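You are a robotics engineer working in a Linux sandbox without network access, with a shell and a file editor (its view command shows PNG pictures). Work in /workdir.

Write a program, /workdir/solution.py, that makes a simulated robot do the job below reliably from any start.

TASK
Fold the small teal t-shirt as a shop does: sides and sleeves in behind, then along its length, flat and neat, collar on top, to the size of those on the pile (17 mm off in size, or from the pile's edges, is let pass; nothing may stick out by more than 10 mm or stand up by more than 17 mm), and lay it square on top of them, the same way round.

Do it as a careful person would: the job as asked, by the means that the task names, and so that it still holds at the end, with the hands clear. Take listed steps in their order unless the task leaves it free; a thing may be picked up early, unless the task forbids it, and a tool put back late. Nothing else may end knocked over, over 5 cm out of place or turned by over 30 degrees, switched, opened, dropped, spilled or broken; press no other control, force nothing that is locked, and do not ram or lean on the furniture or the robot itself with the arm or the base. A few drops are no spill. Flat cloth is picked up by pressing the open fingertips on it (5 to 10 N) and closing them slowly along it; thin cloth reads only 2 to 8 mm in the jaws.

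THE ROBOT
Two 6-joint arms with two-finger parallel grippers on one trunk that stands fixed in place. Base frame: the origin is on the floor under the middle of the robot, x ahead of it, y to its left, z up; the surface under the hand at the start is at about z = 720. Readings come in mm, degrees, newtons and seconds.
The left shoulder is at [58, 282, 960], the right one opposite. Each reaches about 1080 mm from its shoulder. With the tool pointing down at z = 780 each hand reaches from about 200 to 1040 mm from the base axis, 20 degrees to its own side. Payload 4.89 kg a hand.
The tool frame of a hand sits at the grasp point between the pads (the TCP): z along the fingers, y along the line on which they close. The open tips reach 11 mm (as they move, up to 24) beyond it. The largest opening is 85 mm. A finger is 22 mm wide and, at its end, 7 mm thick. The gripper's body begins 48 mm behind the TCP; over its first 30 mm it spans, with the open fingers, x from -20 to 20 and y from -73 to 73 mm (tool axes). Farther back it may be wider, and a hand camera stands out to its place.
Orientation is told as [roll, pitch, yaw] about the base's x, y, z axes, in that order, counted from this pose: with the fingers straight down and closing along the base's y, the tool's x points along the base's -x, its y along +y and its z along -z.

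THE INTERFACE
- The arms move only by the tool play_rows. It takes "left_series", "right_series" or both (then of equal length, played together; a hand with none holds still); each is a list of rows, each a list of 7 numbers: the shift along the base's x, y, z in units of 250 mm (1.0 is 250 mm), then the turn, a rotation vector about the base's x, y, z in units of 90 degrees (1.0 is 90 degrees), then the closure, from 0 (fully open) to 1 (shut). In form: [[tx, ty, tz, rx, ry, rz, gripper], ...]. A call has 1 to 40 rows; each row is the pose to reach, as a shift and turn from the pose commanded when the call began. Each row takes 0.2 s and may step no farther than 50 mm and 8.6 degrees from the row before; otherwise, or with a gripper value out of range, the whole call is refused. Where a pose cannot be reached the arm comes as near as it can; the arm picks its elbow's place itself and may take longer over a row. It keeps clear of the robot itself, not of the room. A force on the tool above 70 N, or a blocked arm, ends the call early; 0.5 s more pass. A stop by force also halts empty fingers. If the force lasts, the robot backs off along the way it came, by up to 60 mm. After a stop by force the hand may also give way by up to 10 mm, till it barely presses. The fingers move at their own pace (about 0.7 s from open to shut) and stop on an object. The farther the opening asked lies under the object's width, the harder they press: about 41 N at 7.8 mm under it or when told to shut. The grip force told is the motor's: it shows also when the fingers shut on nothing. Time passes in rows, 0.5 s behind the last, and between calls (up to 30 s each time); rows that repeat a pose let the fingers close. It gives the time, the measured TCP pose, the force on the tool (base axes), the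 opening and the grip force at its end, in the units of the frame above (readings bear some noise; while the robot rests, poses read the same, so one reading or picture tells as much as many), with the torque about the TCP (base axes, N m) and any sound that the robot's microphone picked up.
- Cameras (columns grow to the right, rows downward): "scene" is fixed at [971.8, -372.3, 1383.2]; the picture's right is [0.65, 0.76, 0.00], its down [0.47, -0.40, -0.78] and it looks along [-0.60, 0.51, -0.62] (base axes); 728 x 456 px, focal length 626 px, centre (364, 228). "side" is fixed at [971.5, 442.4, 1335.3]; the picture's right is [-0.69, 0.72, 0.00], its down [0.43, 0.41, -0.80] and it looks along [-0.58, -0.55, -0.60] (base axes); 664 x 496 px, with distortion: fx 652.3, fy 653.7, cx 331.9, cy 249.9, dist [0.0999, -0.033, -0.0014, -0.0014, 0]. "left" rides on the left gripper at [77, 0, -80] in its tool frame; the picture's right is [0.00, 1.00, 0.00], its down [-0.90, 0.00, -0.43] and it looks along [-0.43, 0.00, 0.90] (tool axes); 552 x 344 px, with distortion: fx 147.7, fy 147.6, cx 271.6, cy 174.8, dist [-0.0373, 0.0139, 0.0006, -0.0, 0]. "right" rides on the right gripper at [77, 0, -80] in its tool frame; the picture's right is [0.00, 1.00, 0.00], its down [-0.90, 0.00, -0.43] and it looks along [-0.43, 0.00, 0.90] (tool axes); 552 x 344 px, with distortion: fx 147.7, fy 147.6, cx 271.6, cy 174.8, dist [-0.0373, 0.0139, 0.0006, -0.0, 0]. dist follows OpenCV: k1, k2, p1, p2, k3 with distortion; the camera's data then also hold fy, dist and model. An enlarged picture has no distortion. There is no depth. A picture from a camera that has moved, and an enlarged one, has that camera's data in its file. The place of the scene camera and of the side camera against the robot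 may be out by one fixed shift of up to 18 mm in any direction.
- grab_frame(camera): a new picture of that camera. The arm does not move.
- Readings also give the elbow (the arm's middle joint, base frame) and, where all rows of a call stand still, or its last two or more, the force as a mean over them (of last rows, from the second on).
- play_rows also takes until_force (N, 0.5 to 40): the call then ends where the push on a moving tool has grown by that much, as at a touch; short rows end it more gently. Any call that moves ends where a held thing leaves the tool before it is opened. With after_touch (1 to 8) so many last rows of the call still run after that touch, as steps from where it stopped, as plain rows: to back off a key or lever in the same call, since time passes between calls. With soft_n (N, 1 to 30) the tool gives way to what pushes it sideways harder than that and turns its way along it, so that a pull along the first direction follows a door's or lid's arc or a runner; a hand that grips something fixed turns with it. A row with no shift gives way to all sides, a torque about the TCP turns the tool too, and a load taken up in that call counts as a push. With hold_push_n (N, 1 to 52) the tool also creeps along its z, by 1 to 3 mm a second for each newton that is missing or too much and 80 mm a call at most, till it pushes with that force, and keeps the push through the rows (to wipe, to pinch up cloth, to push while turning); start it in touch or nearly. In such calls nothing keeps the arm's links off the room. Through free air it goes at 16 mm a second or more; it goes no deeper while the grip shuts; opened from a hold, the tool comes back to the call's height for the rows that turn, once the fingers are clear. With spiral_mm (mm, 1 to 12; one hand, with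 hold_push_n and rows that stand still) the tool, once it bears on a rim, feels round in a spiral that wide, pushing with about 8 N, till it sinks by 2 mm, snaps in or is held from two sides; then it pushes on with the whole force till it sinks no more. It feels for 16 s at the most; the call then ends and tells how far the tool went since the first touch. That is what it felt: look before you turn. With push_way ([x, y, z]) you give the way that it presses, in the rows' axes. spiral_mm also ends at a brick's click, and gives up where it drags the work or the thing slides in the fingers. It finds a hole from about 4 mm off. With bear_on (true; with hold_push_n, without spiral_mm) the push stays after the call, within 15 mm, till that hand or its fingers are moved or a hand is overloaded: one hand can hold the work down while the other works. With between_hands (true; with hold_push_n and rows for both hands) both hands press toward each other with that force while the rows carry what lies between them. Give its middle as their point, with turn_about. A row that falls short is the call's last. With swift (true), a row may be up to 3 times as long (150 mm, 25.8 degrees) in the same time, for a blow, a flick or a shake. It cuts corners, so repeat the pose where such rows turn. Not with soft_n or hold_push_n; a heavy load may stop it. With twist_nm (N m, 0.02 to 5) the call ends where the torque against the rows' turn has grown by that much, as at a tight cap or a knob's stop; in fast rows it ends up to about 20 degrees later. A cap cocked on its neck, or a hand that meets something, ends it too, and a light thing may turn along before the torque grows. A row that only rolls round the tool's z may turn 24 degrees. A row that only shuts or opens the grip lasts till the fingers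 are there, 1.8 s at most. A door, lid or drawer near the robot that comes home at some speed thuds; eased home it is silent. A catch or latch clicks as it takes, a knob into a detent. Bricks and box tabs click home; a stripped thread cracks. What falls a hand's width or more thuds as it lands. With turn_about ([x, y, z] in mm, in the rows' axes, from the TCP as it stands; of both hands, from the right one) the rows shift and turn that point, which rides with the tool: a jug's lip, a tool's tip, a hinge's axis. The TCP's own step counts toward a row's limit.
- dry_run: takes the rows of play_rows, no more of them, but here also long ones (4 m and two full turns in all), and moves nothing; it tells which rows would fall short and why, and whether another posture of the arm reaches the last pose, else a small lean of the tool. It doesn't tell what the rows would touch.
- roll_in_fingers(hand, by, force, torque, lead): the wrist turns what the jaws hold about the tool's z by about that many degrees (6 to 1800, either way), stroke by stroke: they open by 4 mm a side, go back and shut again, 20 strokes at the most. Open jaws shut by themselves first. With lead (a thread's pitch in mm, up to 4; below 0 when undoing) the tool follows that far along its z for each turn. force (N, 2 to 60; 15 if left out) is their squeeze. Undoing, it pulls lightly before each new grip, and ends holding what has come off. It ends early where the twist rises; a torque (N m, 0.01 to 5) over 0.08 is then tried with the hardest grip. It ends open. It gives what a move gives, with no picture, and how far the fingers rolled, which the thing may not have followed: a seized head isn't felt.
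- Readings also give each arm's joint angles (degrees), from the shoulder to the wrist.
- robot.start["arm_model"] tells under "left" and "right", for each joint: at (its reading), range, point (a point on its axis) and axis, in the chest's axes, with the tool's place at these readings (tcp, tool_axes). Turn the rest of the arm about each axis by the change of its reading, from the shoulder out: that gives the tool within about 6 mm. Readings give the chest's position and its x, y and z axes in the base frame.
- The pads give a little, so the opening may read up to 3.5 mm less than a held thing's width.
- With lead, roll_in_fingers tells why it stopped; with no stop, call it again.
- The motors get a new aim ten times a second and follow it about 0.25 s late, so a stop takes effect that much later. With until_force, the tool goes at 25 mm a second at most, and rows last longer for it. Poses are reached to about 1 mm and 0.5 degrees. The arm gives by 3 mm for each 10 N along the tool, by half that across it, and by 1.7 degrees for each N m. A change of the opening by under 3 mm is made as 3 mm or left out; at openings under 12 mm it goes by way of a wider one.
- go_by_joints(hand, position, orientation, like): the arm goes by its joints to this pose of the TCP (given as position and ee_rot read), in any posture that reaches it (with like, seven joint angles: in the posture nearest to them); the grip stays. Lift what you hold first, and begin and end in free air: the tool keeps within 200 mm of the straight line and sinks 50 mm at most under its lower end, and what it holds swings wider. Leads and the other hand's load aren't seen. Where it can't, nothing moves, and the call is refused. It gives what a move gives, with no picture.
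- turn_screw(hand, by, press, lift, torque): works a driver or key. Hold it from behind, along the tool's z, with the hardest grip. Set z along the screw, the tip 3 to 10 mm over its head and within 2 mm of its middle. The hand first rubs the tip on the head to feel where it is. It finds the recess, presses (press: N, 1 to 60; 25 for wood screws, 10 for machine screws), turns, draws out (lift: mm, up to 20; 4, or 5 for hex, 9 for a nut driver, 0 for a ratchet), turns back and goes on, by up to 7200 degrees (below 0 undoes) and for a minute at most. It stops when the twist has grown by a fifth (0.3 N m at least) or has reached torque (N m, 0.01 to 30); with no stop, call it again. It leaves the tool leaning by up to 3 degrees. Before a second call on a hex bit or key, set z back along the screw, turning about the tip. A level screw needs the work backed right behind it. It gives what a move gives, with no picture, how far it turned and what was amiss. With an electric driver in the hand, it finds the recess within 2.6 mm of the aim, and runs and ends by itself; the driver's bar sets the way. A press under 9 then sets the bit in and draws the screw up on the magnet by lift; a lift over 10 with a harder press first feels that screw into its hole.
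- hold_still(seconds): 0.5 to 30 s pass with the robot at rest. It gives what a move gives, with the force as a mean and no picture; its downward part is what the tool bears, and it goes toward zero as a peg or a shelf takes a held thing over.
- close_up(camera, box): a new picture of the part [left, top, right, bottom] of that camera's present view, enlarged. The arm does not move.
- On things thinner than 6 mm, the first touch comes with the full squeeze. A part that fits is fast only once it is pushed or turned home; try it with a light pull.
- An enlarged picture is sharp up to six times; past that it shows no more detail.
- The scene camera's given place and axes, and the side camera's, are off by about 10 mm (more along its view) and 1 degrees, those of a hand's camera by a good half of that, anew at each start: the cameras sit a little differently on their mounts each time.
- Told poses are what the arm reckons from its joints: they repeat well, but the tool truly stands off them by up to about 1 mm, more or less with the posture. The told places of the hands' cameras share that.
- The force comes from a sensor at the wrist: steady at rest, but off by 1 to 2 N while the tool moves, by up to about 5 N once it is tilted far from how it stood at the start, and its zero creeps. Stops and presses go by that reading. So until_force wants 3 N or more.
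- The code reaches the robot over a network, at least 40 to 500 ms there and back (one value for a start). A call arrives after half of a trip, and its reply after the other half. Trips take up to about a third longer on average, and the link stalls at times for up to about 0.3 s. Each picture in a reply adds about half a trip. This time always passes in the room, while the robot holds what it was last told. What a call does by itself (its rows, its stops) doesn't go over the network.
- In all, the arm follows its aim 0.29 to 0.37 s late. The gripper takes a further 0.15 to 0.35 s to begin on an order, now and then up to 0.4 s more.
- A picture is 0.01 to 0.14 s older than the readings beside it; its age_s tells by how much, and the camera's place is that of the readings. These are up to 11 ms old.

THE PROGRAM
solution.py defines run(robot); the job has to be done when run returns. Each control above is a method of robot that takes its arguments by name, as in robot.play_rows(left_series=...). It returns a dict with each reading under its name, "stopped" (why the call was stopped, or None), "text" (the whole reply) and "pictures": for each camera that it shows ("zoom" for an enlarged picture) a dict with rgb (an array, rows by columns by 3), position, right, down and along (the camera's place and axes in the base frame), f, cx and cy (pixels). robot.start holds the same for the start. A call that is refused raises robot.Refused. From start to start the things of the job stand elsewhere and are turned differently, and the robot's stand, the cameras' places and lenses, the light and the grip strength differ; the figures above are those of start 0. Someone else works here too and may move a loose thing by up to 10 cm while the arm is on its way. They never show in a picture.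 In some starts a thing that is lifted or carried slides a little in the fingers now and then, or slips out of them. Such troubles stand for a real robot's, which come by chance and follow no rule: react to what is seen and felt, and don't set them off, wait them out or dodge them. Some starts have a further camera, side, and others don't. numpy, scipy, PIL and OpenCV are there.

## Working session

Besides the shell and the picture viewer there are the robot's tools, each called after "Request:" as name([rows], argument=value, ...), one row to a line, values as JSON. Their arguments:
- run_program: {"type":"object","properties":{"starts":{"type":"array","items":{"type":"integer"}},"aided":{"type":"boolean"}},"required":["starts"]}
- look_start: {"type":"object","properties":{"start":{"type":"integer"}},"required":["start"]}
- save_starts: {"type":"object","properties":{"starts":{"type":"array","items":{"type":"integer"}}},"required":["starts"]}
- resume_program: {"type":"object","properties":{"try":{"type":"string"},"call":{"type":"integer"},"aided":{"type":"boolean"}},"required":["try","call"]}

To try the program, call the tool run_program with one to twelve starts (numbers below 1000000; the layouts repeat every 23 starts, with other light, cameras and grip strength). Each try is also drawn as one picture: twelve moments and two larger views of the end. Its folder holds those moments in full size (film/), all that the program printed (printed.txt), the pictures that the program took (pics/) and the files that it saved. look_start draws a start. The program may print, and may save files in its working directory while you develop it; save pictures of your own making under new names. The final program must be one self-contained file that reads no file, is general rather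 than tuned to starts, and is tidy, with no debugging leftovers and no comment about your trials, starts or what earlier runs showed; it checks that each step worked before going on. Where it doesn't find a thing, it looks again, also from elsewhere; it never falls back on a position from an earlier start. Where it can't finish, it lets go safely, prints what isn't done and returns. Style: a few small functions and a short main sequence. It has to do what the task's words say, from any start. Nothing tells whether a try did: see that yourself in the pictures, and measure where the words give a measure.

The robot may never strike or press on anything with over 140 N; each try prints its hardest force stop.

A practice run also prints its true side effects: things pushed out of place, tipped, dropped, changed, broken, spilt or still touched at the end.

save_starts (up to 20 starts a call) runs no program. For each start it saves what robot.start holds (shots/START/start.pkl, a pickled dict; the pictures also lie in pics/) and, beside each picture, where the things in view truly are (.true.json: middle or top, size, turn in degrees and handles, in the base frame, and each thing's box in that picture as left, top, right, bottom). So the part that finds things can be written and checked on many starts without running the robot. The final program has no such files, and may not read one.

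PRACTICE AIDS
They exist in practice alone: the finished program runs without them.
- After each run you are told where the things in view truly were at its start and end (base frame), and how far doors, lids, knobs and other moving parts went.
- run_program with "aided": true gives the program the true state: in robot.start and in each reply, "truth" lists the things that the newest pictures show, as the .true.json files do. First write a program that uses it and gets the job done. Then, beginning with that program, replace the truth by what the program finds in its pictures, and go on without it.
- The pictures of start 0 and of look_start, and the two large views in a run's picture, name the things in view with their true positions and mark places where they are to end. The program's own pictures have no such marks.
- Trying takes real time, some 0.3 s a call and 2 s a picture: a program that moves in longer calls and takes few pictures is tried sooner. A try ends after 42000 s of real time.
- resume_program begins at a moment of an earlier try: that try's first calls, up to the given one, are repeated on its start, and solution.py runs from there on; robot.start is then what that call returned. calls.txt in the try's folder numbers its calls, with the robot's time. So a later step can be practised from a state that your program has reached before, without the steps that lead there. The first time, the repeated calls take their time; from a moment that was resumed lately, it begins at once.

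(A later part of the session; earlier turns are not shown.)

View /workdir/dev/v.png

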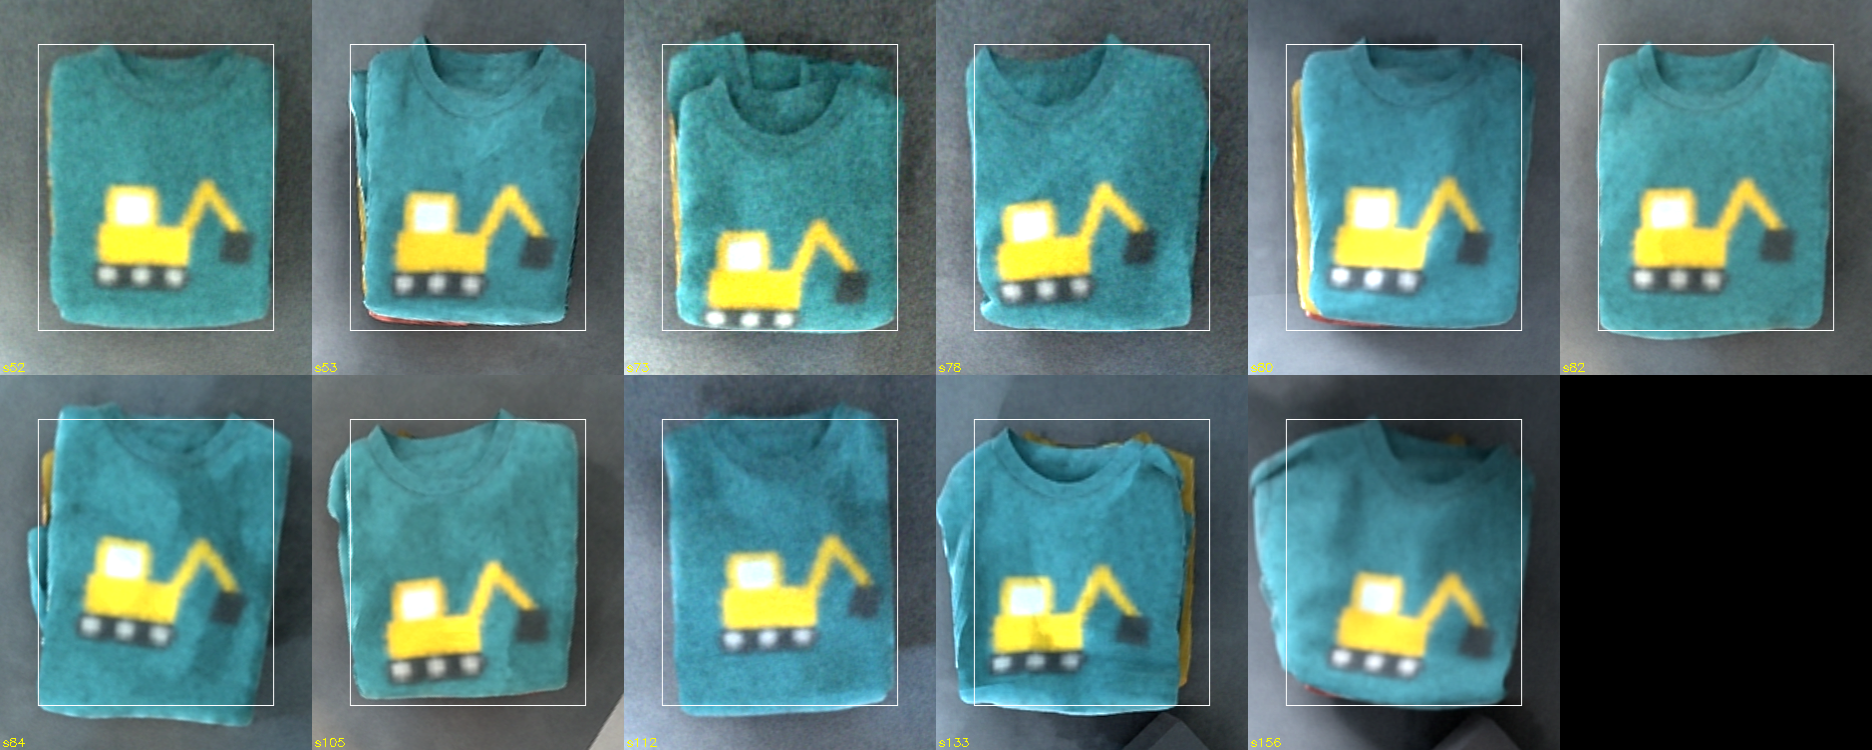

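```bash
cd /workdir/dev && cat ../runs/025_start63/log.txt | cut -c1-230 | grep -v -e close_up -e seen_closely | sed -n '/hem_place/,/Beginning/p' | sed 's/fold>spread>//; s/spread>//; s/, / /g'; tail -12 ../runs/025_start63/log.txt | cut -c1-200
```

```text
   = hem_place (390 0)
19 [91s t=32.1] look>view_from>approach l[250 386 301 0 0 0] F[0.0 0.3 -0.5] w85.3 r[219 -102 330 0 0 0] F[0.3 0.9 0.4] w85.3  
      T [[233 -102 1] [192 -48 1] [166 -15 5] [289 -162 1]] neck [200 17 1] open 0.24 top 793.0
21 [104s t=37.3] open_up>take_heap>pinch>approach l[172 11 109 -54 5 -6] F[0.4 0.0 -0.2] w45.6 r[296 -161 109 126 -5 6] F[-1.2 -0.1 -0.1] w44.4  
22 [138s t=39.2] open_up>take_heap>pinch>touch_down l[172 11 -1 -54 5 -6] F[1.0 0.0 0.4] w45.6 r[297 -161 0 126 -5 6] F[-0.8 0.3 5.5] w45.2  
      T [[233 -102 1] [192 -48 1] [167 -15 1] [289 -162 1]] neck [200 22 1] open 0.24 top 790.0
23 [180s t=40.2] open_up>take_heap>pinch>touch_down l[172 11 -2 -54 5 -6] F[0.5 -0.2 0.8] w45.6  
      T [[233 -102 1] [192 -48 1] [167 -16 1] [289 -162 1]] neck [200 22 1] open 0.24 top 790.0
24 [227s t=41.3] open_up>take_heap>pinch>touch_down l[172 11 -2 -54 5 -6] F[0.6 0.6 4.4] w45.6  
      T [[233 -102 1] [192 -48 1] [167 -15 1] [289 -162 1]] neck [200 22 1] open 0.24 top 790.0
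   = touch_down {'left': 4.6000000000000005 'right': 5.3}
25 [431s t=44.8] open_up>take_heap>pinch l[172 11 12 -54 5 -6] F[0.2 0.5 -0.7] w4.8 r[296 -161 15 126 -5 6] F[0.2 -0.1 -0.5] w5.2  
      T [[233 -102 1] [192 -49 1] [168 -14 4] [293 -155 15]] neck [186 16 5] open 0.22 top 792.0
26 [608s t=48.3] open_up>hang_and_lay l[0 107 450 -90 0 0] F[0.1 0.4 -0.7] w4.8 r[0 -106 449 90 0 0] F[-0.3 0.7 -0.5] w5.2  
      T [[1 -164 195] [18 45 97] [26 94 291] [1 -98 447]] neck [10 103 435] open 0.15 top 1202.0
27 [740s t=51.6] open_up>hang_and_lay l[0 137 450 -90 0 0] F[0.0 -1.9 -0.7] w4.8 r[1 -138 449 90 0 0] F[0.1 2.7 -0.3] w5.2 stopped in row 13 (left hand): the force on the tool changed 
      T [[-5 -173 189] [12 74 95] [29 119 293] [2 -130 447]] neck [7 122 447] open 0.13 top 1202.0
28 dry every row is in reach
      T [[-6 -171 188] [15 74 95] [30 119 293] [2 -130 447]] neck [7 122 447] open 0.13 top 1202.0
29 [989s t=56.9] open_up>hang_and_lay l[400 135 8 -90 -15 0] F[0.4 -1.0 -0.7] w4.3 r[400 -135 8 90 -15 0] F[-1.0 2.1 -1.0] w5.2  
      T [[142 -204 3] [19 83 8] [235 106 1] [400 -127 5]] neck [405 121 4] open 0.73 top 759.0
30 [1147s t=59.2] open_up>let_go l[434 136 78 -90 -15 0] F[0.2 0.2 -1.1] w44.8  
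      T [[141 -205 3] [19 83 8] [235 106 1] [400 -128 5]] neck [401 104 2] open 0.75 top 759.0
31 [1348s t=63.3] open_up>look>view_from>approach l[230 165 385 0 0 0] F[0.4 0.2 -0.6] w85.3  
      T [[141 -205 3] [19 83 8] [235 106 1] [400 -127 5]] neck [401 104 2] open 0.75 top 759.0
33 [1478s t=66.3] open_up>pinch>approach l[240 179 109 0 0 0] F[0.5 0.5 -0.1] w40.5  
      T [[141 -205 3] [19 83 8] [235 106 1] [400 -128 5]] neck [401 103 2] open 0.75 top 759.0
35 [1573s t=68.4] open_up>pinch>touch_down l[241 179 2 0 0 0] F[-1.2 0.2 6.8] w41.2  
      T [[141 -205 3] [19 83 8] [234 106 1] [400 -128 5]] neck [401 104 2] open 0.75 top 759.0
   = touch_down {'left': 6.8999999999999995}
36 [1695s t=70.5] open_up>pinch l[240 180 16 0 0 0] F[0.2 0.2 -0.3] w2.4  
      T [[142 -195 3] [23 94 9] [232 119 1] [400 -128 5]] neck [404 104 2] open 0.75 top 759.0
37 [1911s t=75.3] open_up>lay_out>hang_and_lay l[0 186 450 -90 0 1] F[0.5 -0.1 -1.2] w2.4 r[0 -185 450 90 0 0] F[-0.6 0.5 -0.4] w5.2  
      T [[-15 -153 179] [-18 156 175] [17 221 381] [1 -177 448]] neck [31 -15 313] open 0.17 top 1203.0
38 [2045s t=78.5] open_up>lay_out>hang_and_lay l[0 213 450 -90 0 0] F[0.2 -2.1 -0.9] w2.4 r[1 -213 450 90 0 0] F[-0.4 3.7 -0.3] w5.2 stopped in row 12 (right hand): the force on the tool change 
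      T [[8 -143 196] [-3 152 193] [-5 230 375] [2 -205 448]] neck [21 -14 343] open 0.13 top 1203.0
39 dry every row is in reach
      T [[8 -143 196] [-3 152 193] [-5 230 375] [2 -205 448]] neck [20 -14 343] open 0.13 top 1203.0
40 [2362s t=83.7] open_up>lay_out>hang_and_lay l[400 210 8 -90 -15 0] F[0.2 -1.6 -1.2] w2.4 r[400 -210 8 90 -15 0] F[-0.6 1.7 -1.2] w5.2  
      T [[141 -151 3] [144 164 9] [329 230 1] [400 -202 5]] neck [298 -18 2] open 0.65 top 759.0
41 [2541s t=86.3] open_up>lay_out>let_go l[434 211 158 -90 -15 0] F[0.3 0.3 -0.9] w32.3 r[434 -211 158 90 -15 0] F[-0.9 0.3 -0.8] w32.1  
      T [[138 -154 3] [151 163 9] [340 219 1] [403 -207 1]] neck [295 -26 2] open 0.67 top 743.0
42 [2557s t=92.8] look>view_from>approach l[250 386 300 0 0 0] F[0.2 0.2 -0.5] w85.3 r[220 1 386 0 0 0] F[-0.1 0.1 -0.4] w85.3  
   = hem_corners {'left': ([152. 162.]) 'right': ([ 138. -150.])}
44 [2568s t=97.1] turn_by_hem>pinch>approach l[250 386 300 0 0 0] F[0.4 0.1 -0.7] w85.3 r[156 146 110 87 5 0] F[0.0 0.3 0.3] w32.3  
46 [2591s t=99.3] turn_by_hem>pinch>touch_down r[153 146 1 87 5 0] F[0.5 -0.4 4.0] w32.3  
      T [[138 -154 3] [151 165 5] [340 219 1] [403 -207 1]] neck [295 -26 2] open 0.67 top 743.0
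   = touch_down {'right': 3.7}
47 [2648s t=101.3] turn_by_hem>pinch r[153 145 17 87 5 0] F[-0.7 -0.2 0.1] w2.0  
      T [[135 -155 3] [154 163 22] [339 223 1] [402 -205 1]] neck [291 -23 2] open 0.68 top 747.0
48 [2802s t=106.0] turn_by_hem r[368 -140 120 3 0 15] F[0.6 0.9 0.0] w2.0  
      T [[135 -156 4] [386 -142 126] [298 170 19] [402 -205 1]] neck [291 -24 2] open 0.4 top 851.0
49 [2948s t=110.1] turn_by_hem>view_from>approach l[138 -150 150 90 0 -15] F[0.5 0.5 -0.6] w32.1  
      T [[135 -156 4] [385 -142 125] [298 170 19] [402 -205 1]] neck [291 -24 2] open 0.4 top 850.0
51 [3018s t=112.0] turn_by_hem>pinch>approach l[139 -143 110 87 5 -15] F[0.9 0.5 -0.8] w32.1  
53 [3106s t=114.2] turn_by_hem>pinch>touch_down l[138 -144 2 87 5 -15] F[0.2 0.4 4.4] w32.1  
      T [[136 -155 3] [385 -142 125] [298 170 19] [402 -205 1]] neck [291 -24 2] open 0.4 top 850.0
   = touch_down {'left': 5.2}
54 [3189s t=116.3] turn_by_hem>pinch l[138 -144 17 87 5 -15] F[0.5 0.1 -0.4] w1.5  
      T [[136 -154 18] [385 -142 125] [304 170 20] [390 -210 1]] neck [285 -25 2] open 0.4 top 850.0
55 [3308s t=119.5] turn_by_hem l[149 -115 261 11 0 -12] F[0.4 0.3 -0.3] w0.0 r[355 -170 261 -15 0 13] F[1.1 -0.6 -0.2] w2.0 stopped in row 12 (left hand): the held thing left the tool; 
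      T [[225 -133 9] [372 -176 265] [337 58 9] [290 -256 1]] neck [249 -41 2] open 0.31 top 992.0
PRINT Beginning anew: the shirt slipped from the fingers
   = hem_place (390 0)
61 [3519s t=134.7] look>view_from>approach l[250 385 300 0 0 0] F[0.0 -0.1 -0.5] w85.3 r[291 -91 330 0 0 0] F[0.3 0.7 1.1] w85.3  
63 [3535s t=139.3] open_up>take_heap>pinch>approach l[354 59 108 -101 -2 -8] F[0.4 0.7 0.0] w45.2 r[296 -256 109 79 2 8] F[0.4 0.2 0.0] w45.6  
64 [3580s t=141.2] open_up>take_heap>pinch>touch_down l[354 58 1 -101 -2 -8] F[0.8 -0.8 3.9] w45.6 r[296 -255 5 79 0 8] F[2.3 5.9 14.2] w46.3  
      T [[224 -90 2] [336 -60 71] [337 59 2] [291 -256 1]] neck [249 -41 2] open 0.34 top 803.0
   = touch_down {'left': 3.9 'right': 14.2}
65 [4034s t=148.1] open_up>take_heap>pinch l[354 59 16 -101 -2 -8] F[0.6 0.0 -0.4] w5.2 r[296 -256 16 79 2 8] F[0.7 0.0 -0.5] w7.6  
      T [[224 -91 2] [339 -60 69] [348 50 10] [296 -257 18]] neck [252 -40 2] open 0.32 top 801.0
66 [4206s t=151.6] open_up>hang_and_lay l[-1 160 449 -90 0 0] F[0.2 -0.2 -0.7] w5.2 r[-1 -160 449 90 0 0] F[0.4 0.0 0.1] w7.6  
      T [[-36 -146 189] [-84 132 207] [-4 152 440] [0 -161 451]] neck [-2 48 353] open 0.2 top 1196.0
67 [4361s t=155.0] open_up>hang_and_lay l[0 191 449 -90 0 0] F[0.4 -2.2 -0.6] w5.2 r[0 -191 450 90 0 0] F[-0.5 2.9 -0.1] w7.6 stopped in row 13 (right hand): the force on the tool change 
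      T [[-14 -151 191] [1 142 193] [-6 180 442] [1 -191 451]] neck [-6 46 396] open 0.15 top 1196.0
68 dry every row is in reach
      T [[-17 -151 191] [0 142 193] [-6 180 442] [1 -191 451]] neck [-5 46 396] open 0.15 top 1196.0
69 [4612s t=160.1] open_up>hang_and_lay l[400 188 9 -90 -15 0] F[-0.1 -1.6 -0.3] w5.2 r[400 -188 8 90 -15 0] F[0.0 1.6 0.2] w7.1  
      T [[129 -173 10] [106 108 2] [392 178 4] [400 -189 9]] neck [343 46 2] open 0.64 top 753.0
70 [4710s t=162.4] open_up>let_go l[434 189 79 -90 -15 0] F[0.0 0.0 -0.8] w44.0  
      T [[127 -174 9] [109 108 2] [392 170 7] [401 -189 9]] neck [342 40 2] open 0.64 top 756.0
71 [4877s t=166.5] open_up>look>view_from>approach l[230 218 385 0 0 0] F[0.4 0.1 -0.3] w84.8  
      T [[127 -174 9] [109 108 2] [392 170 7] [400 -189 9]] neck [342 40 2] open 0.64 top 756.0
73 [5001s t=169.8] open_up>pinch>approach l[215 124 109 0 0 0] F[0.2 0.1 -0.5] w40.5  
75 [5075s t=172.0] open_up>pinch>touch_down l[217 124 1 0 0 0] F[-0.3 0.1 4.1] w40.7  
      T [[127 -174 9] [110 108 2] [392 170 7] [400 -189 9]] neck [342 40 2] open 0.64 top 756.0
   = touch_down {'left': 4.6}
76 [5159s t=174.1] open_up>pinch l[216 124 16 0 0 0] F[0.4 -0.2 -0.4] w3.6  
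      T [[125 -155 10] [119 125 2] [392 170 7] [400 -189 9]] neck [341 40 2] open 0.62 top 757.0
77 [5358s t=178.9] open_up>lay_out>hang_and_lay l[0 185 451 -90 0 0] F[-0.1 -0.6 -0.9] w3.2 r[0 -185 450 90 -1 0] F[0.1 1.0 -0.5] w7.1  
      T [[-16 4 241] [4 244 384] [16 150 228] [1 -186 451]] neck [-6 -65 271] open 0.15 top 1196.0
78 [5446s t=181.3] open_up>lay_out>hang_and_lay l[0 202 451 -90 0 0] F[0.2 -2.3 -1.0] w3.2 r[1 -202 450 90 -1 0] F[0.9 3.6 -0.5] w7.1 stopped in row 8 (right hand): the force on the tool changed 
      T [[-12 10 263] [4 256 380] [22 144 233] [1 -202 451]] neck [-1 -65 280] open 0.15 top 1195.0
79 dry every row is in reach
      T [[-10 11 263] [5 255 380] [23 145 233] [1 -202 451]] neck [-3 -65 280] open 0.15 top 1195.0
80 [5649s t=186.6] open_up>lay_out>hang_and_lay l[400 199 8 -90 -15 0] F[-0.3 -2.4 0.8] w3.2 r[399 -199 8 90 -15 0] F[-0.9 2.6 0.2] w7.1  
      T [[207 3 16] [338 260 2] [181 167 8] [400 -199 8]] neck [225 -74 2] open 0.54 top 752.0
81 [5716s t=189.1] open_up>lay_out>let_go l[434 199 158 -90 -15 0] F[0.5 0.0 -1.5] w32.3 r[433 -200 157 90 -15 0] F[-0.5 -0.5 0.3] w32.3  
      T [[210 4 17] [343 273 2] [180 168 8] [423 -177 1]] neck [228 -74 2] open 0.57 top 752.0
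82 [5732s t=195.6] look>view_from>approach l[250 385 300 0 0 0] F[0.7 0.0 -0.7] w85.3 r[220 0 385 0 0 0] F[0.0 0.2 -0.1] w85.3  
PRINT Not done: the hem does not lie open
84 [5741s t=199.0] _run_code>withdraw l[250 385 300 0 0 0] F[-0.2 0.3 -0.6] w85.3 r[250 -386 300 0 0 0] F[-0.4 0.2 0.4] w85.3  
78 [5446s t=181.3] fold>spread>open_up>lay_out>hang_and_lay l[0 202 451 -90 0 0] F[0.2 -2.3 -1.0] w3.2 r[1 -202 450 90 -1 0] F[0.9 3.6 -0.5] w7.1 stopped in row 8 (right hand): the force on the tool c
      T [[-12, 10, 263], [4, 256, 380], [22, 144, 233], [1, -202, 451]] neck [-1, -65, 280] open 0.15 top 1195.0
79 dry every row is in reach
      T [[-10, 11, 263], [5, 255, 380], [23, 145, 233], [1, -202, 451]] neck [-3, -65, 280] open 0.15 top 1195.0
80 [5649s t=186.6] open_up>lay_out>hang_and_lay l[400 199 8 -90 -15 0] F[-0.3 -2.4 0.8] w3.2 r[399 -199 8 90 -15 0] F[-0.9 2.6 0.2] w7.1  
      T [[207, 3, 16], [338, 260, 2], [181, 167, 8], [400, -199, 8]] neck [225, -74, 2] open 0.54 top 752.0
81 [5716s t=189.1] fold>spread>open_up>lay_out>let_go l[434 199 158 -90 -15 0] F[0.5 0.0 -1.5] w32.3 r[433 -200 157 90 -15 0] F[-0.5 -0.5 0.3] w32.3  
      T [[210, 4, 17], [343, 273, 2], [180, 168, 8], [423, -177, 1]] neck [228, -74, 2] open 0.57 top 752.0
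82 [5732s t=195.6] fold>spread>look>view_from>approach l[250 385 300 0 0 0] F[0.7 0.0 -0.7] w85.3 r[220 0 385 0 0 0] F[0.0 0.2 -0.1] w85.3  
83 close_up right fold>spread>look>view_from
PRINT Not done: the hem does not lie open
84 [5741s t=199.0] _run_code>withdraw l[250 385 300 0 0 0] F[-0.2 0.3 -0.6] w85.3 r[250 -386 300 0 0 0] F[-0.4 0.2 0.4] w85.3  
```

```bash
cd /workdir/dev; wc -l p_base.py p_act.py tail.py; cat p_base.py
```

```text
  490 p_base.py
  591 p_act.py
  192 tail.py
 1273 total
"""Folds the teal t-shirt as a shop does and lays it on the pile.

The shirt is shaken out and laid face down. Its sides and sleeves are turned in, then its hem onto
the collar end. Lifted by that crease and laid from the pile's far edge, it comes to lie collar up.

All places are in a table frame: x runs from the table's front edge inward, y to the left
along that edge from the middle of the free lane, z up from the table top (mm, degrees).
A hand pose is [x, y, z of the shut fingertips, yaw, lean toward x, lean toward y, jaw gap].
"""
from collections import namedtuple
from contextlib import suppress
from functools import partial
from itertools import combinations, product, starmap

import cv2
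import numpy as np
from scipy.interpolate import interp1d
from scipy.optimize import least_squares
from scipy.spatial.transform import Rotation

HANDS = ('left', 'right')
SIDE = {'left': 1, 'right': -1}
OTHER = {'left': 'right', 'right': 'left'}
TABLE_Z = 720.0
FINGER = 24.0                       # shut fingertips beyond the TCP
OPEN = 85.0
SPAN = 490.0                        # the shirt from sleeve to sleeve
LENGTH = 439.0                      # and from hem to collar
AREA = 111500.0                     # up to the shoulders it covers at least so much when it lies without pleats
WALL_GAP = 75.0                     # between the table's right end and the wall
RIM = 13.0                          # a folded shirt's outline lies so far under its top
NUDGE = 42.0                        # the pile may be slid by so much
SPREAD = 22.0                       # the sides' folds open out by so much as the shirt is laid on the pile
TOLERANCE = 17.0
AHEAD, LEFT = np.array([1.0, 0.0]), np.array([0.0, 1.0])
FACING = {'left': -90, 'right': 90}     # yaws at which the jaws close along x, with the cameras outside

Box = namedtuple('Box', 'centre axis length width')
# A point of the cloth's edge, the way out of the cloth there, a yaw to stay near, and the fingers' lean.
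Grip = namedtuple('Grip', 'edge outward yaw lean', defaults=[np.zeros(2)])
# How far inside the edge the inner finger lands, the jaw gap, the tilt that lowers the outer finger, the push,
# and the shove inward that makes up for the way the closing finger drags the cloth.
Bite = namedtuple('Bite', 'depth gap tilt force shove', defaults=[0])
# On the crease: the fingers' sideways lean, their forward lean at the end of the lay,
# their distance from the shirt's middle, and that from the line between the hands.
Hold = namedtuple('Hold', 'slant pitch across skew', defaults=[0])
HEAP = Bite(22.5, 45, 0, 7)
LOOSE_SLEEVE = Bite(28, 40, 0, 7)
HEM = Bite(20, 32, 5, 7)
SIDE_EDGE = Bite(19, 32, 2, 7, 14)
SLEEVE = Bite(21, 32, 3, 7, 10)
STRIP = Bite(23, 35, 7, 9, 13)
CREASE = Bite(33, 41, 9, 10)


class Failed(Exception):
    """A step did not work and cannot be made good."""


class Mishap(Failed):
    """A step went wrong in a way that a fresh start may mend."""


class Slipped(Mishap):
    """The cloth left the fingers while it was carried."""


# ---------------------------------------------------------------- geometry

def unit(v):
    return np.asarray(v, float) / max(np.linalg.norm(v), 1e-9)


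def perp(v):
    return np.array([-v[1], v[0]])


def heading(v):
    return np.degrees(np.arctan2(v[1], v[0]))


def toward(angle):
    return np.array([np.cos(np.radians(angle)), np.sin(np.radians(angle))])


def clearance(box, point):
    offset = np.abs(np.array([box.axis, perp(box.axis)]) @ (point - box.centre))
    return np.linalg.norm(np.maximum(0, offset - (box.length / 2, box.width / 2)))


def extreme(points, way):
    if not len(points):
        raise Mishap('the cloth does not lie where it should')
    return points[np.argmax(points @ way)]


def pose(xy, z, yaw=0.0, lean=(0, 0), gap=0.0):
    return np.array([xy[0], xy[1], z, yaw, lean[0], lean[1], gap], float)


def jaw_yaw(axis, near):
    """The yaw nearest to `near` at which the jaws close along `axis`."""
    return (heading(axis) - near) % 180 - 90 + near


def attitude(turn):
    """The yaw and lean of a turn."""
    axes = turn.as_matrix()
    lean = -unit(axes[:2, 2]) * np.degrees(np.arccos(min(1, axes[2, 2])))
    return (Rotation.from_rotvec([-lean[1], lean[0], 0], degrees=True) * turn).as_rotvec(degrees=True)[2], lean


def tool_pose(poses):
    """TCP positions and turns of hand poses."""
    turn = (Rotation.from_rotvec(poses[:, [5, 4, 4]] * [1, -1, 0], degrees=True)
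            * Rotation.from_rotvec(poses[:, [3, 3, 3]] * [0, 0, 1], degrees=True))
    axes = turn.as_matrix()
    tcp = poses[:, :3] + FINGER * axes[:, :, 2]
    tcp[:, 2] += 9 * np.abs(axes[:, 2, 0])
    return tcp, turn


# ---------------------------------------------------------------- arms

class Arms:
    """Moves both hands and takes their pictures, in the table frame."""

    def __init__(self, robot):
        self.robot, self.reading = robot, robot.start
        self.mount = {hand: np.zeros(6) for hand in HANDS}
        self.at = {hand: pose((0, 0), 0, gap=OPEN) for hand in HANDS}
        self.origin, self.turn = np.array([0, 0, TABLE_Z]), Rotation.identity()
        self.wall = np.array([-50, -2000])      # the corner at which the wall on the right begins
        self.last_view = None
        self.shift_frame((0, 0), 0)

    def shift_frame(self, origin, angle):
        self.origin = self.origin + self.turn.apply([*origin, 0])
        self.turn = self.turn * Rotation.from_euler('z', angle, degrees=True)
        self.base = {hand: self.local([60, 420 * SIDE[hand], 960]) for hand in HANDS}
        for hand in HANDS:
            self.resync(hand)

    def local(self, point):
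        return self.turn.inv().apply(np.asarray(point) - self.origin)

    def resync(self, hand):
        """Takes the hand's pose from the last reading."""
        turn = self.turn.inv() * Rotation.from_euler('xyz', self.reading[hand + '_ee_rot'], degrees=True)
        axes = turn.as_matrix()
        tip = self.local(self.reading[hand + '_position']) - FINGER * axes[:, 2]
        self.at[hand] = pose(tip, tip[2] - 9 * abs(axes[2, 0]), *attitude(turn), self.at[hand][6])

    def joints(self, hand, poses):
        """The places of the elbow and the three wrist joints at these poses, and the arm's stretch."""
        tcp, turn = tool_pose(np.atleast_2d(poses))
        back = turn.as_matrix()[:, :, 2]
        third = tcp + 242 * back - self.base[hand]
        plane = (np.arctan2(third[:, 1], third[:, 0])
                 + SIDE[hand] * np.arcsin(np.minimum(1, 134 / np.hypot(third[:, 0], third[:, 1]))))
        ahead, across = np.c_[np.cos(plane), np.sin(plane), 0 * plane], np.c_[-np.sin(plane), np.cos(plane), 0 * plane]
        link = np.cross(across, back)
        second = third - 100 * link / np.linalg.norm(link, axis=1, keepdims=True)
        first = second + 134 * SIDE[hand] * across
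        stretch = np.linalg.norm(first, axis=1)
        rise = (np.arctan2(first[:, 2], (first * ahead).sum(1))
                + np.arccos(np.clip((stretch ** 2 + 425 ** 2 - 392 ** 2) / (850 * stretch), -1, 1)))
        elbow = 425 * (np.cos(rise)[:, None] * ahead + np.outer(np.sin(rise), [0, 0, 1]))
        return np.array([elbow, first, second, third]) + self.base[hand], stretch

    def spare_reach(self, hand, poses):
        return 817 - self.joints(hand, poses)[1]

    def room(self, hand, poses):
        """How far the arm is from the shoulders, the chest and the wall."""
        joints, stretch = self.joints(hand, poses)
        wrist = (joints[1:] - self.local([0, 0, 0])) @ self.turn.as_matrix().T
        arm = np.vstack([np.linspace(joints[0], joints[1], 9), joints[2:]])
        return np.min([stretch - 170, np.linalg.norm((joints[3] - self.base[hand])[:, :2], axis=1) - 170,
                       np.linalg.norm((joints[1:] - self.base[OTHER[hand]])[..., :2], axis=2).min(0) - 300,
                       np.maximum(wrist[..., 0] - 210, np.abs(wrist[..., 1]) - 360).min(0),
                       np.maximum(arm[..., 1] - self.wall[1], self.wall[0] - arm[..., 0]).min(0) - 74], 0)

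    def roomy(self, paths):
        """The paths, with the tools' lean changed, for all alike, as little as gives the arms room."""
        changes = np.zeros((33 * 33, 7))
        changes[:, 4:6] = np.mgrid[-48:49:3, -48:49:3].reshape(2, -1).T
        best = [changes[0] * 0]
        for index in range(25, 201, 25):
            if all(self.room(hand, path[index])[0] > 0 for hand, path in paths.items()):
                best.append(best[0])
                continue
            cost = (changes ** 2 + (changes - best[-1]) ** 2 / 2).sum(1)
            for hand, path in paths.items():
                options = path[index] + changes
                too_flat = np.linalg.norm(options[:, 4:6], axis=1) > 46
                cost += 20 * np.minimum(0, self.room(hand, options)) ** 2 + 1e4 * too_flat
            best.append(changes[np.argmin(cost)])
        change = interp1d(range(0, 201, 25), best, axis=0)(range(201))
        return {hand: self.leaned(hand, path + change) for hand, path in paths.items()}

    def shortfall(self, hand, poses, margin=11):
        """How much reach or room the arm lacks at these poses."""
        return np.max([margin - self.spare_reach(hand, poses), 1 - self.room(hand, poses), np.zeros(len(poses))], 0)

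    def leaned(self, hand, poses):
        """The poses, leaning away from the arm as far as reach demands."""
        poses = np.array(poses, float, ndmin=2)
        out = poses[:, :2] - self.base[hand][:2]
        out /= np.linalg.norm(out, axis=1, keepdims=True) + 1e-9
        steepest = np.interp(poses[:, 2], [0, 220], [45, 72])
        for _ in range(180):
            short = (self.spare_reach(hand, poses) < 10) & ((poses[:, 4:6] * out).sum(1) < steepest)
            if not short.any():
                break
            poses[short, 4:6] += 0.5 * out[short]
        return poses

    def reaches(self, hand, target):
        target = self.leaned(hand, target)
        return np.linalg.norm(target[0, 4:6]) <= 36 and self.spare_reach(hand, target)[0] > 5

    def plan(self, ways, step):
        """Rows through each hand's waypoints, within the limits of a step."""
        rows = {hand: [self.at[hand]] for hand in ways}
        for leg, limit in enumerate(np.broadcast_to(step, len(next(iter(ways.values()))))):
            if all(np.allclose(way[leg][:6], [self.at[hand], *way][leg][:6]) for hand, way in ways.items()):
                for hand, way in ways.items():      # only a row that stands quite still waits for the fingers
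                    rows[hand].append(np.r_[rows[hand][-1][:6], way[leg][6]])
                continue
            fine = self.roomy({hand: np.linspace(rows[hand][-1], way[leg], 201) for hand, way in ways.items()})
            cost = np.full(200, 1e-9)
            for poses in fine.values():
                tcp, turn = tool_pose(poses)
                cost = np.max([cost, np.linalg.norm(np.diff(tcp, axis=0), axis=1) / limit,
                               np.degrees((turn[1:] * turn[:-1].inv()).magnitude()) / 7.6], axis=0)
            total = np.r_[0, np.cumsum(cost)]
            marks = np.linspace(0, total[-1], int(np.ceil(total[-1])) + 1)[1:]
            for hand, poses in fine.items():
                rows[hand] += list(np.stack([np.interp(marks, total, column) for column in poses.T], 1))
        return {hand: np.array(poses[1:]) for hand, poses in rows.items()}

    def series(self, rows):
        arguments = {}
        for hand, poses in rows.items():
            tcp, turn = tool_pose(np.vstack([self.at[hand], poses]))
            shifts = self.turn.apply(tcp[1:] - tcp[0]) / 250
            turns = self.turn.apply((turn[1:] * turn[0].inv()).as_rotvec(degrees=True)) / 90
            arguments[hand + '_series'] = np.c_[shifts, turns, np.clip(1 - poses[:, 6] / OPEN, 0, 1)].tolist()
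        return arguments

    def can_move(self, ways):
        rows = {hand: poses[:40] for hand, poses in self.plan(ways, 48).items()}
        return 'short' not in self.robot.dry_run(**self.series(rows))['text']

    def move(self, ways, step=48, **options):
        """Moves through the waypoints; False where the move was stopped or fell short."""
        rows = self.plan(ways, step)
        for first in range(0, len(next(iter(rows.values()))), 40):
            part = {hand: poses[first:first + 40] for hand, poses in rows.items()}
            self.reading = self.robot.play_rows(**self.series(part), **options)
            self.at.update({hand: poses[-1] for hand, poses in part.items()})
            if self.reading['stopped'] or 'short' in self.reading['text']:
                for hand in part:
                    self.resync(hand)
                return False
        return True

    def shifted(self, hand, xy=(0, 0), up=0, gap=None):
        target = self.at[hand] + pose(xy, up)
        target[6] = target[6] if gap is None else gap
        return target

    def raised(self, hand, z):
        return self.shifted(hand, up=max(0, z - self.at[hand][2]))

    def holds(self, hand):
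        return 0.4 < self.reading[hand + '_grip_width'] < 20

    def push(self, hand):
        return self.reading[hand + '_force'][2]

    def picture(self, hand):
        """An enlarged picture of the part of a hand camera's view that the fingers leave free."""
        lens = self.robot.start['pictures'][hand]
        box = np.array([-1.03, -1.1, 1.03, 0.19]) * lens['f'] + [lens['cx'], lens['cy']] * 2
        reply = self.robot.close_up(camera=hand, box=[int(max(0, side)) for side in box])
        return dict(reply['pictures']['zoom'], hand=hand)

    def wide_picture(self, hand):
        return dict(self.robot.grab_frame(camera=hand)['pictures'][hand], hand=hand)

    def camera(self, picture, mount=None):
        """Place and axes (as columns) of a picture's camera, corrected for how it sits on its mount."""
        mount = self.mount[picture['hand']] if mount is None else mount
        axes = self.turn.inv().as_matrix() @ np.c_[picture['right'], picture['down'], picture['along']]
        return (self.local(picture['position']) + axes @ mount[:3],
                axes @ Rotation.from_rotvec(mount[3:], degrees=True).as_matrix())


# ---------------------------------------------------------------- seeing

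def top_view(arms, picture, z, centre=(250, 0), half=(480, 640), res=2.0):
    """The picture laid onto the plane at height z: colours (black where unseen) and each pixel's place."""
    grid = np.dstack(np.meshgrid(*[np.arange(c - h, c + h, res) for c, h in zip(centre, half)], indexing='ij'))
    place, axes = arms.camera(picture)
    ray = (np.dstack([grid, np.full(grid.shape[:2], z)]) - place) @ axes
    flat = np.clip(ray[..., :2] / np.maximum(ray[..., 2:], 1), -2.3, 2.3)
    k1, k2 = picture.get('dist', (0, 0))[:2]
    r2 = (flat ** 2).sum(2, keepdims=True)
    pixel = flat * (1 + k1 * r2 + k2 * r2 ** 2) * picture['f'] + [picture['cx'] - 0.5, picture['cy'] - 0.5]
    rgb = cv2.remap(np.maximum(picture['rgb'], 1), pixel.astype(np.float32), None, cv2.INTER_LINEAR)
    return rgb.astype(np.float32), grid


def seen(rgb, margin=3):
    return cv2.erode((rgb.min(2) >= 1).astype(np.uint8), np.ones((2 * margin + 1,) * 2)) > 0


def channels(rgb):
    return cv2.GaussianBlur(rgb, (0, 0), 0.8).transpose(2, 0, 1)


def is_teal(rgb):
    """Where the picture is teal, allowing for its colour cast and its compressed highlights."""
    red, green, blue = channels(rgb)
    grey = (red > 0.8 * green) & (red < 1.12 * green) & (green > 60) & (green < 210)
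    cast = np.median(red[grey] / green[grey]) if grey.sum() > 200 else 0.95
    true_red, true_green = (np.minimum(light, 200) - 55 * np.log(1 - np.clip(light - 200, 0, 53) / 56)
                            for light in (red, green))
    return ((true_red < 0.81 * cast * true_green - 2) & (red < 0.93 * cast * green)
            & (blue > 0.75 * green) & (blue < 1.38 * green))


def blobs(mask):
    """The filled patches of a mask, largest first."""
    mask = cv2.morphologyEx(mask.astype(np.uint8), cv2.MORPH_OPEN, np.ones((3, 3)))
    contours = cv2.findContours(mask, cv2.RETR_EXTERNAL, cv2.CHAIN_APPROX_SIMPLE)[0]
    return [cv2.drawContours(np.zeros_like(mask), [contour], 0, 1, -1) > 0
            for contour in sorted(contours, key=cv2.contourArea, reverse=True)[:6]]


def shirt_points(arms, picture, z=6, **window):
    """The places, 2 mm apart, that the shirt covers; None where it is not in view."""
    rgb, grid = top_view(arms, picture, z, **window)
    patches = blobs(is_teal(rgb))
    return grid[patches[0]] if patches and patches[0].sum() > 400 else None


def shows_print(arms, picture):
    """Whether the shirt's yellow print faces up."""
    rgb, grid = top_view(arms, picture, 6)
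    red, green, blue = channels(rgb)
    shirt = cv2.morphologyEx(blobs(is_teal(rgb))[0].astype(np.uint8), cv2.MORPH_CLOSE, np.ones((41, 41))) > 0
    return ((red > 1.4 * blue) & (green > 1.3 * blue) & shirt & (grid[..., 0] > 10)).sum() > 300


def profile(points, centre, axis, stations):
    """The right and left bound of the points at these stations along an axis."""
    along, across = (points - centre) @ axis, (points - centre) @ perp(axis)
    slices = [across[np.abs(along - station) <= max(3, np.abs(along - station).min())] for station in stations]
    return np.array([(part.min() - 1, part.max() + 1) for part in slices])


def fit_box(points, axis, band=(0.15, 0.75)):
    """The box whose sides follow those of the points within a band of their length."""
    centre = points.mean(0)
    for _ in range(3):
        along = (points - centre) @ axis
        ends = np.partition(along, (6, -7))[[6, -7]]
        stations = ends[0] + np.linspace(*band, 21) * (ends[1] - ends[0])
        bounds = profile(points, centre, axis, stations)
        middle = bounds.mean(1)
        slope = np.median([(middle[j] - middle[i]) / (stations[j] - stations[i])
                           for i, j in combinations(range(21), 2)])
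        offset = np.median(middle - slope * (stations - ends.mean()))
        centre, axis = centre + axis * ends.mean() + perp(axis) * offset, unit(axis + slope * perp(axis))
    return Box(centre, axis, ends[1] - ends[0] + 3, np.median(np.diff(bounds)))


def features(arms, picture):
    """Rays (in the camera's axes), descriptors and directions of a picture's distinct spots."""
    rgb, grid = top_view(arms, picture, 15, (130, 0), (520, 640), 1.6)
    grey = np.clip(np.log(rgb.mean(2) + 12) * 90 - 240, 0, 255).astype(np.uint8)
    finder = cv2.SIFT_create(1000, contrastThreshold=0.01)
    spots, descriptors = finder.detectAndCompute(grey, seen(rgb, 7).astype(np.uint8))
    places = grid[0, 0] + (np.array([spot.pt[::-1] for spot in spots]).reshape(-1, 2) - 0.25) * 1.6
    place, axes = arms.camera(picture)
    rays = (np.c_[places, np.full(len(places), 15)] - place) @ axes
    return rays / np.linalg.norm(rays, axis=1, keepdims=True), descriptors, np.radians([spot.angle for spot in spots])


def ray_misses(camera_a, camera_b, rays_a, rays_b):
    """By how many pixels pairs of rays fail to meet."""
    a, b, baseline = rays_a @ camera_a[1].T, rays_b @ camera_b[1].T, camera_b[0] - camera_a[0]
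    return 250 * np.cross(a, b) @ baseline / np.sqrt((np.cross(baseline, a) ** 2 + np.cross(baseline, b) ** 2).sum(1))


def calibrate(arms, pictures):
    """Finds how the hand cameras sit on their mounts, so that rays to the same spot meet."""
    found = [(index, features(arms, picture)) for index, picture in enumerate(pictures)]
    pairs = []
    for (i, a), (j, b) in combinations([entry for entry in found if len(entry[1][0]) > 10], 2):
        match = np.array([(best.queryIdx, best.trainIdx) for best, second in cv2.BFMatcher().knnMatch(a[1], b[1], k=2)
                          if best.distance < 0.8 * second.distance], int).reshape(-1, 2).T
        rays = a[0][match[0]], b[0][match[1]]
        good = ((np.abs(ray_misses(arms.camera(pictures[i]), arms.camera(pictures[j]), *rays)) < 9)
                & (np.cos(a[2][match[0]] - b[2][match[1]]) > 0.95))
        pairs.append((i, j, rays[0][good], rays[1][good]))

    def residuals(mounts, scale):
        cameras = [arms.camera(p, mounts.reshape(2, 6)[HANDS.index(p['hand'])]) for p in pictures]
        miss = np.concatenate([[]] + [ray_misses(cameras[i], cameras[j], a, b) for i, j, a, b in pairs])
        return np.r_[scale * np.sign(miss) * np.sqrt(np.log1p((miss / scale) ** 2)),
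                     mounts / np.tile([13, 13, 25, 1.3, 1.3, 1.3], 2)]

    mounts = np.zeros(12)
    for scale in (2, 0.4):
        mounts = least_squares(residuals, mounts, args=(scale,)).x
    arms.mount = dict(zip(HANDS, mounts.reshape(2, 6)))


def find_edge(arms, pictures, heap):
    """The table's front edge, as the floor's straight border: its point before the heap and its normal's angle."""
    border = []
    for picture in pictures:
        rgb, grid = top_view(arms, picture, 0, heap, (600, 600), 3)
        red, green, blue = channels(rgb)
        floor = ((red > 1.15 * green) & (red > 1.45 * blue)).astype(np.uint8)
        floor = cv2.morphologyEx(floor, cv2.MORPH_OPEN, np.ones((3, 3))) > 0
        border.append(grid[floor & ~np.roll(floor, -1, 0) & seen(rgb)] + [1.5, 0] - heap)
    border = np.vstack(border)
    bins = np.arange(-500, -100, 2)
    votes = {angle: np.convolve(np.histogram(border @ toward(angle), bins)[0], [1, 2, 2, 2, 1], 'same')
             for angle in np.arange(-70, 70, 0.5)}
    angle = max(votes, key=lambda key: votes[key].max())
    if votes[angle].max() < 120:
        return None
    return heap + toward(angle) * (bins[votes[angle].argmax()] + 1), angle


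def pile_points(arms, picture, z):
    """The places and colours of the pile's top shirt: the nearest coloured patch of its size on the right."""
    rgb, grid = top_view(arms, picture, z)
    colour = cv2.GaussianBlur(rgb, (0, 0), 0.8)
    tint = colour / (colour.sum(2, keepdims=True) + 3)
    vivid = (np.ptp(colour, axis=2) > 0.45 * colour.max(2) + 3) & ~is_teal(rgb) & (grid[..., 0] > 15)
    patches = [patch for patch in blobs(vivid) if 6000 < patch.sum() < 22000 and grid[patch][:, 1].mean() < 0]
    if not patches:
        return None
    patch = max(patches, key=lambda patch: grid[patch][:, 1].mean())
    top = blobs(patch & (np.linalg.norm(tint - np.median(tint[patch], 0), axis=2) < 0.085))[0]
    if not seen(rgb)[top].all():
        return None
    return grid[top], top, rgb


def pile_box(points, top, rgb):
    """The pile's box, its axis toward the end that shows the collar's seams."""
    corners = cv2.boxPoints(cv2.minAreaRect(points.astype(np.float32)))
    axis = unit(max(corners[1] - corners[0], corners[2] - corners[1], key=np.linalg.norm))
    shade = np.log(cv2.GaussianBlur(rgb.sum(2), (0, 0), 1) + 9)
    seams = np.abs(shade - cv2.GaussianBlur(shade, (0, 0), 3))[top]
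    inner = (cv2.erode(top.astype(np.uint8), np.ones((13, 13))) > 0)[top]
    along, across = (points - points.mean(0)) @ axis, (points - points.mean(0)) @ perp(axis)
    score = [seams[inner & (way * along > 30) & (np.abs(across) < 55)].mean() for way in (1, -1)]
    box = fit_box(points, axis if score[0] > score[1] else -axis)
    return box._replace(length=box.length + 5, width=box.width + 8)     # the rounded rim lies in shade


def left_bound(arms, pictures, beyond):
    """Where, left of `beyond`, other things begin on the table; they show as sharp edges in several pictures."""
    cluttered = 0
    for picture in pictures:
        rgb, grid = top_view(arms, picture, 10, (250, 0), (225, 600))
        shade = np.log(cv2.GaussianBlur(rgb.sum(2), (0, 0), 1) + 30)
        sharp = (np.hypot(*np.gradient(shade)) > 0.09) & seen(rgb, 5)
        cluttered = cluttered + cv2.dilate(sharp.astype(np.uint8), np.ones((5, 5)))
    taken = grid[0, :, 1][(cluttered >= 2).sum(0) > 20]
    return taken[taken > beyond].min(initial=600) + 6


def table_end(arms, pictures, beyond):
    """Where, right of `beyond`, the table ends: the strongest straight step in shade that the pictures share."""
    steps = 0
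    for picture in pictures:
        rgb, grid = top_view(arms, picture, 0, (250, beyond - 200), (230, 200))
        step = np.diff(np.log(cv2.GaussianBlur(rgb, (0, 0), 1.5) + 20), axis=1) * seen(rgb, 7)[:, 1:, None]
        steps = steps + np.abs(np.clip(step, -0.03, 0.03).mean(0)).sum(1)
    return grid[0, np.argmax(steps), 1]
```

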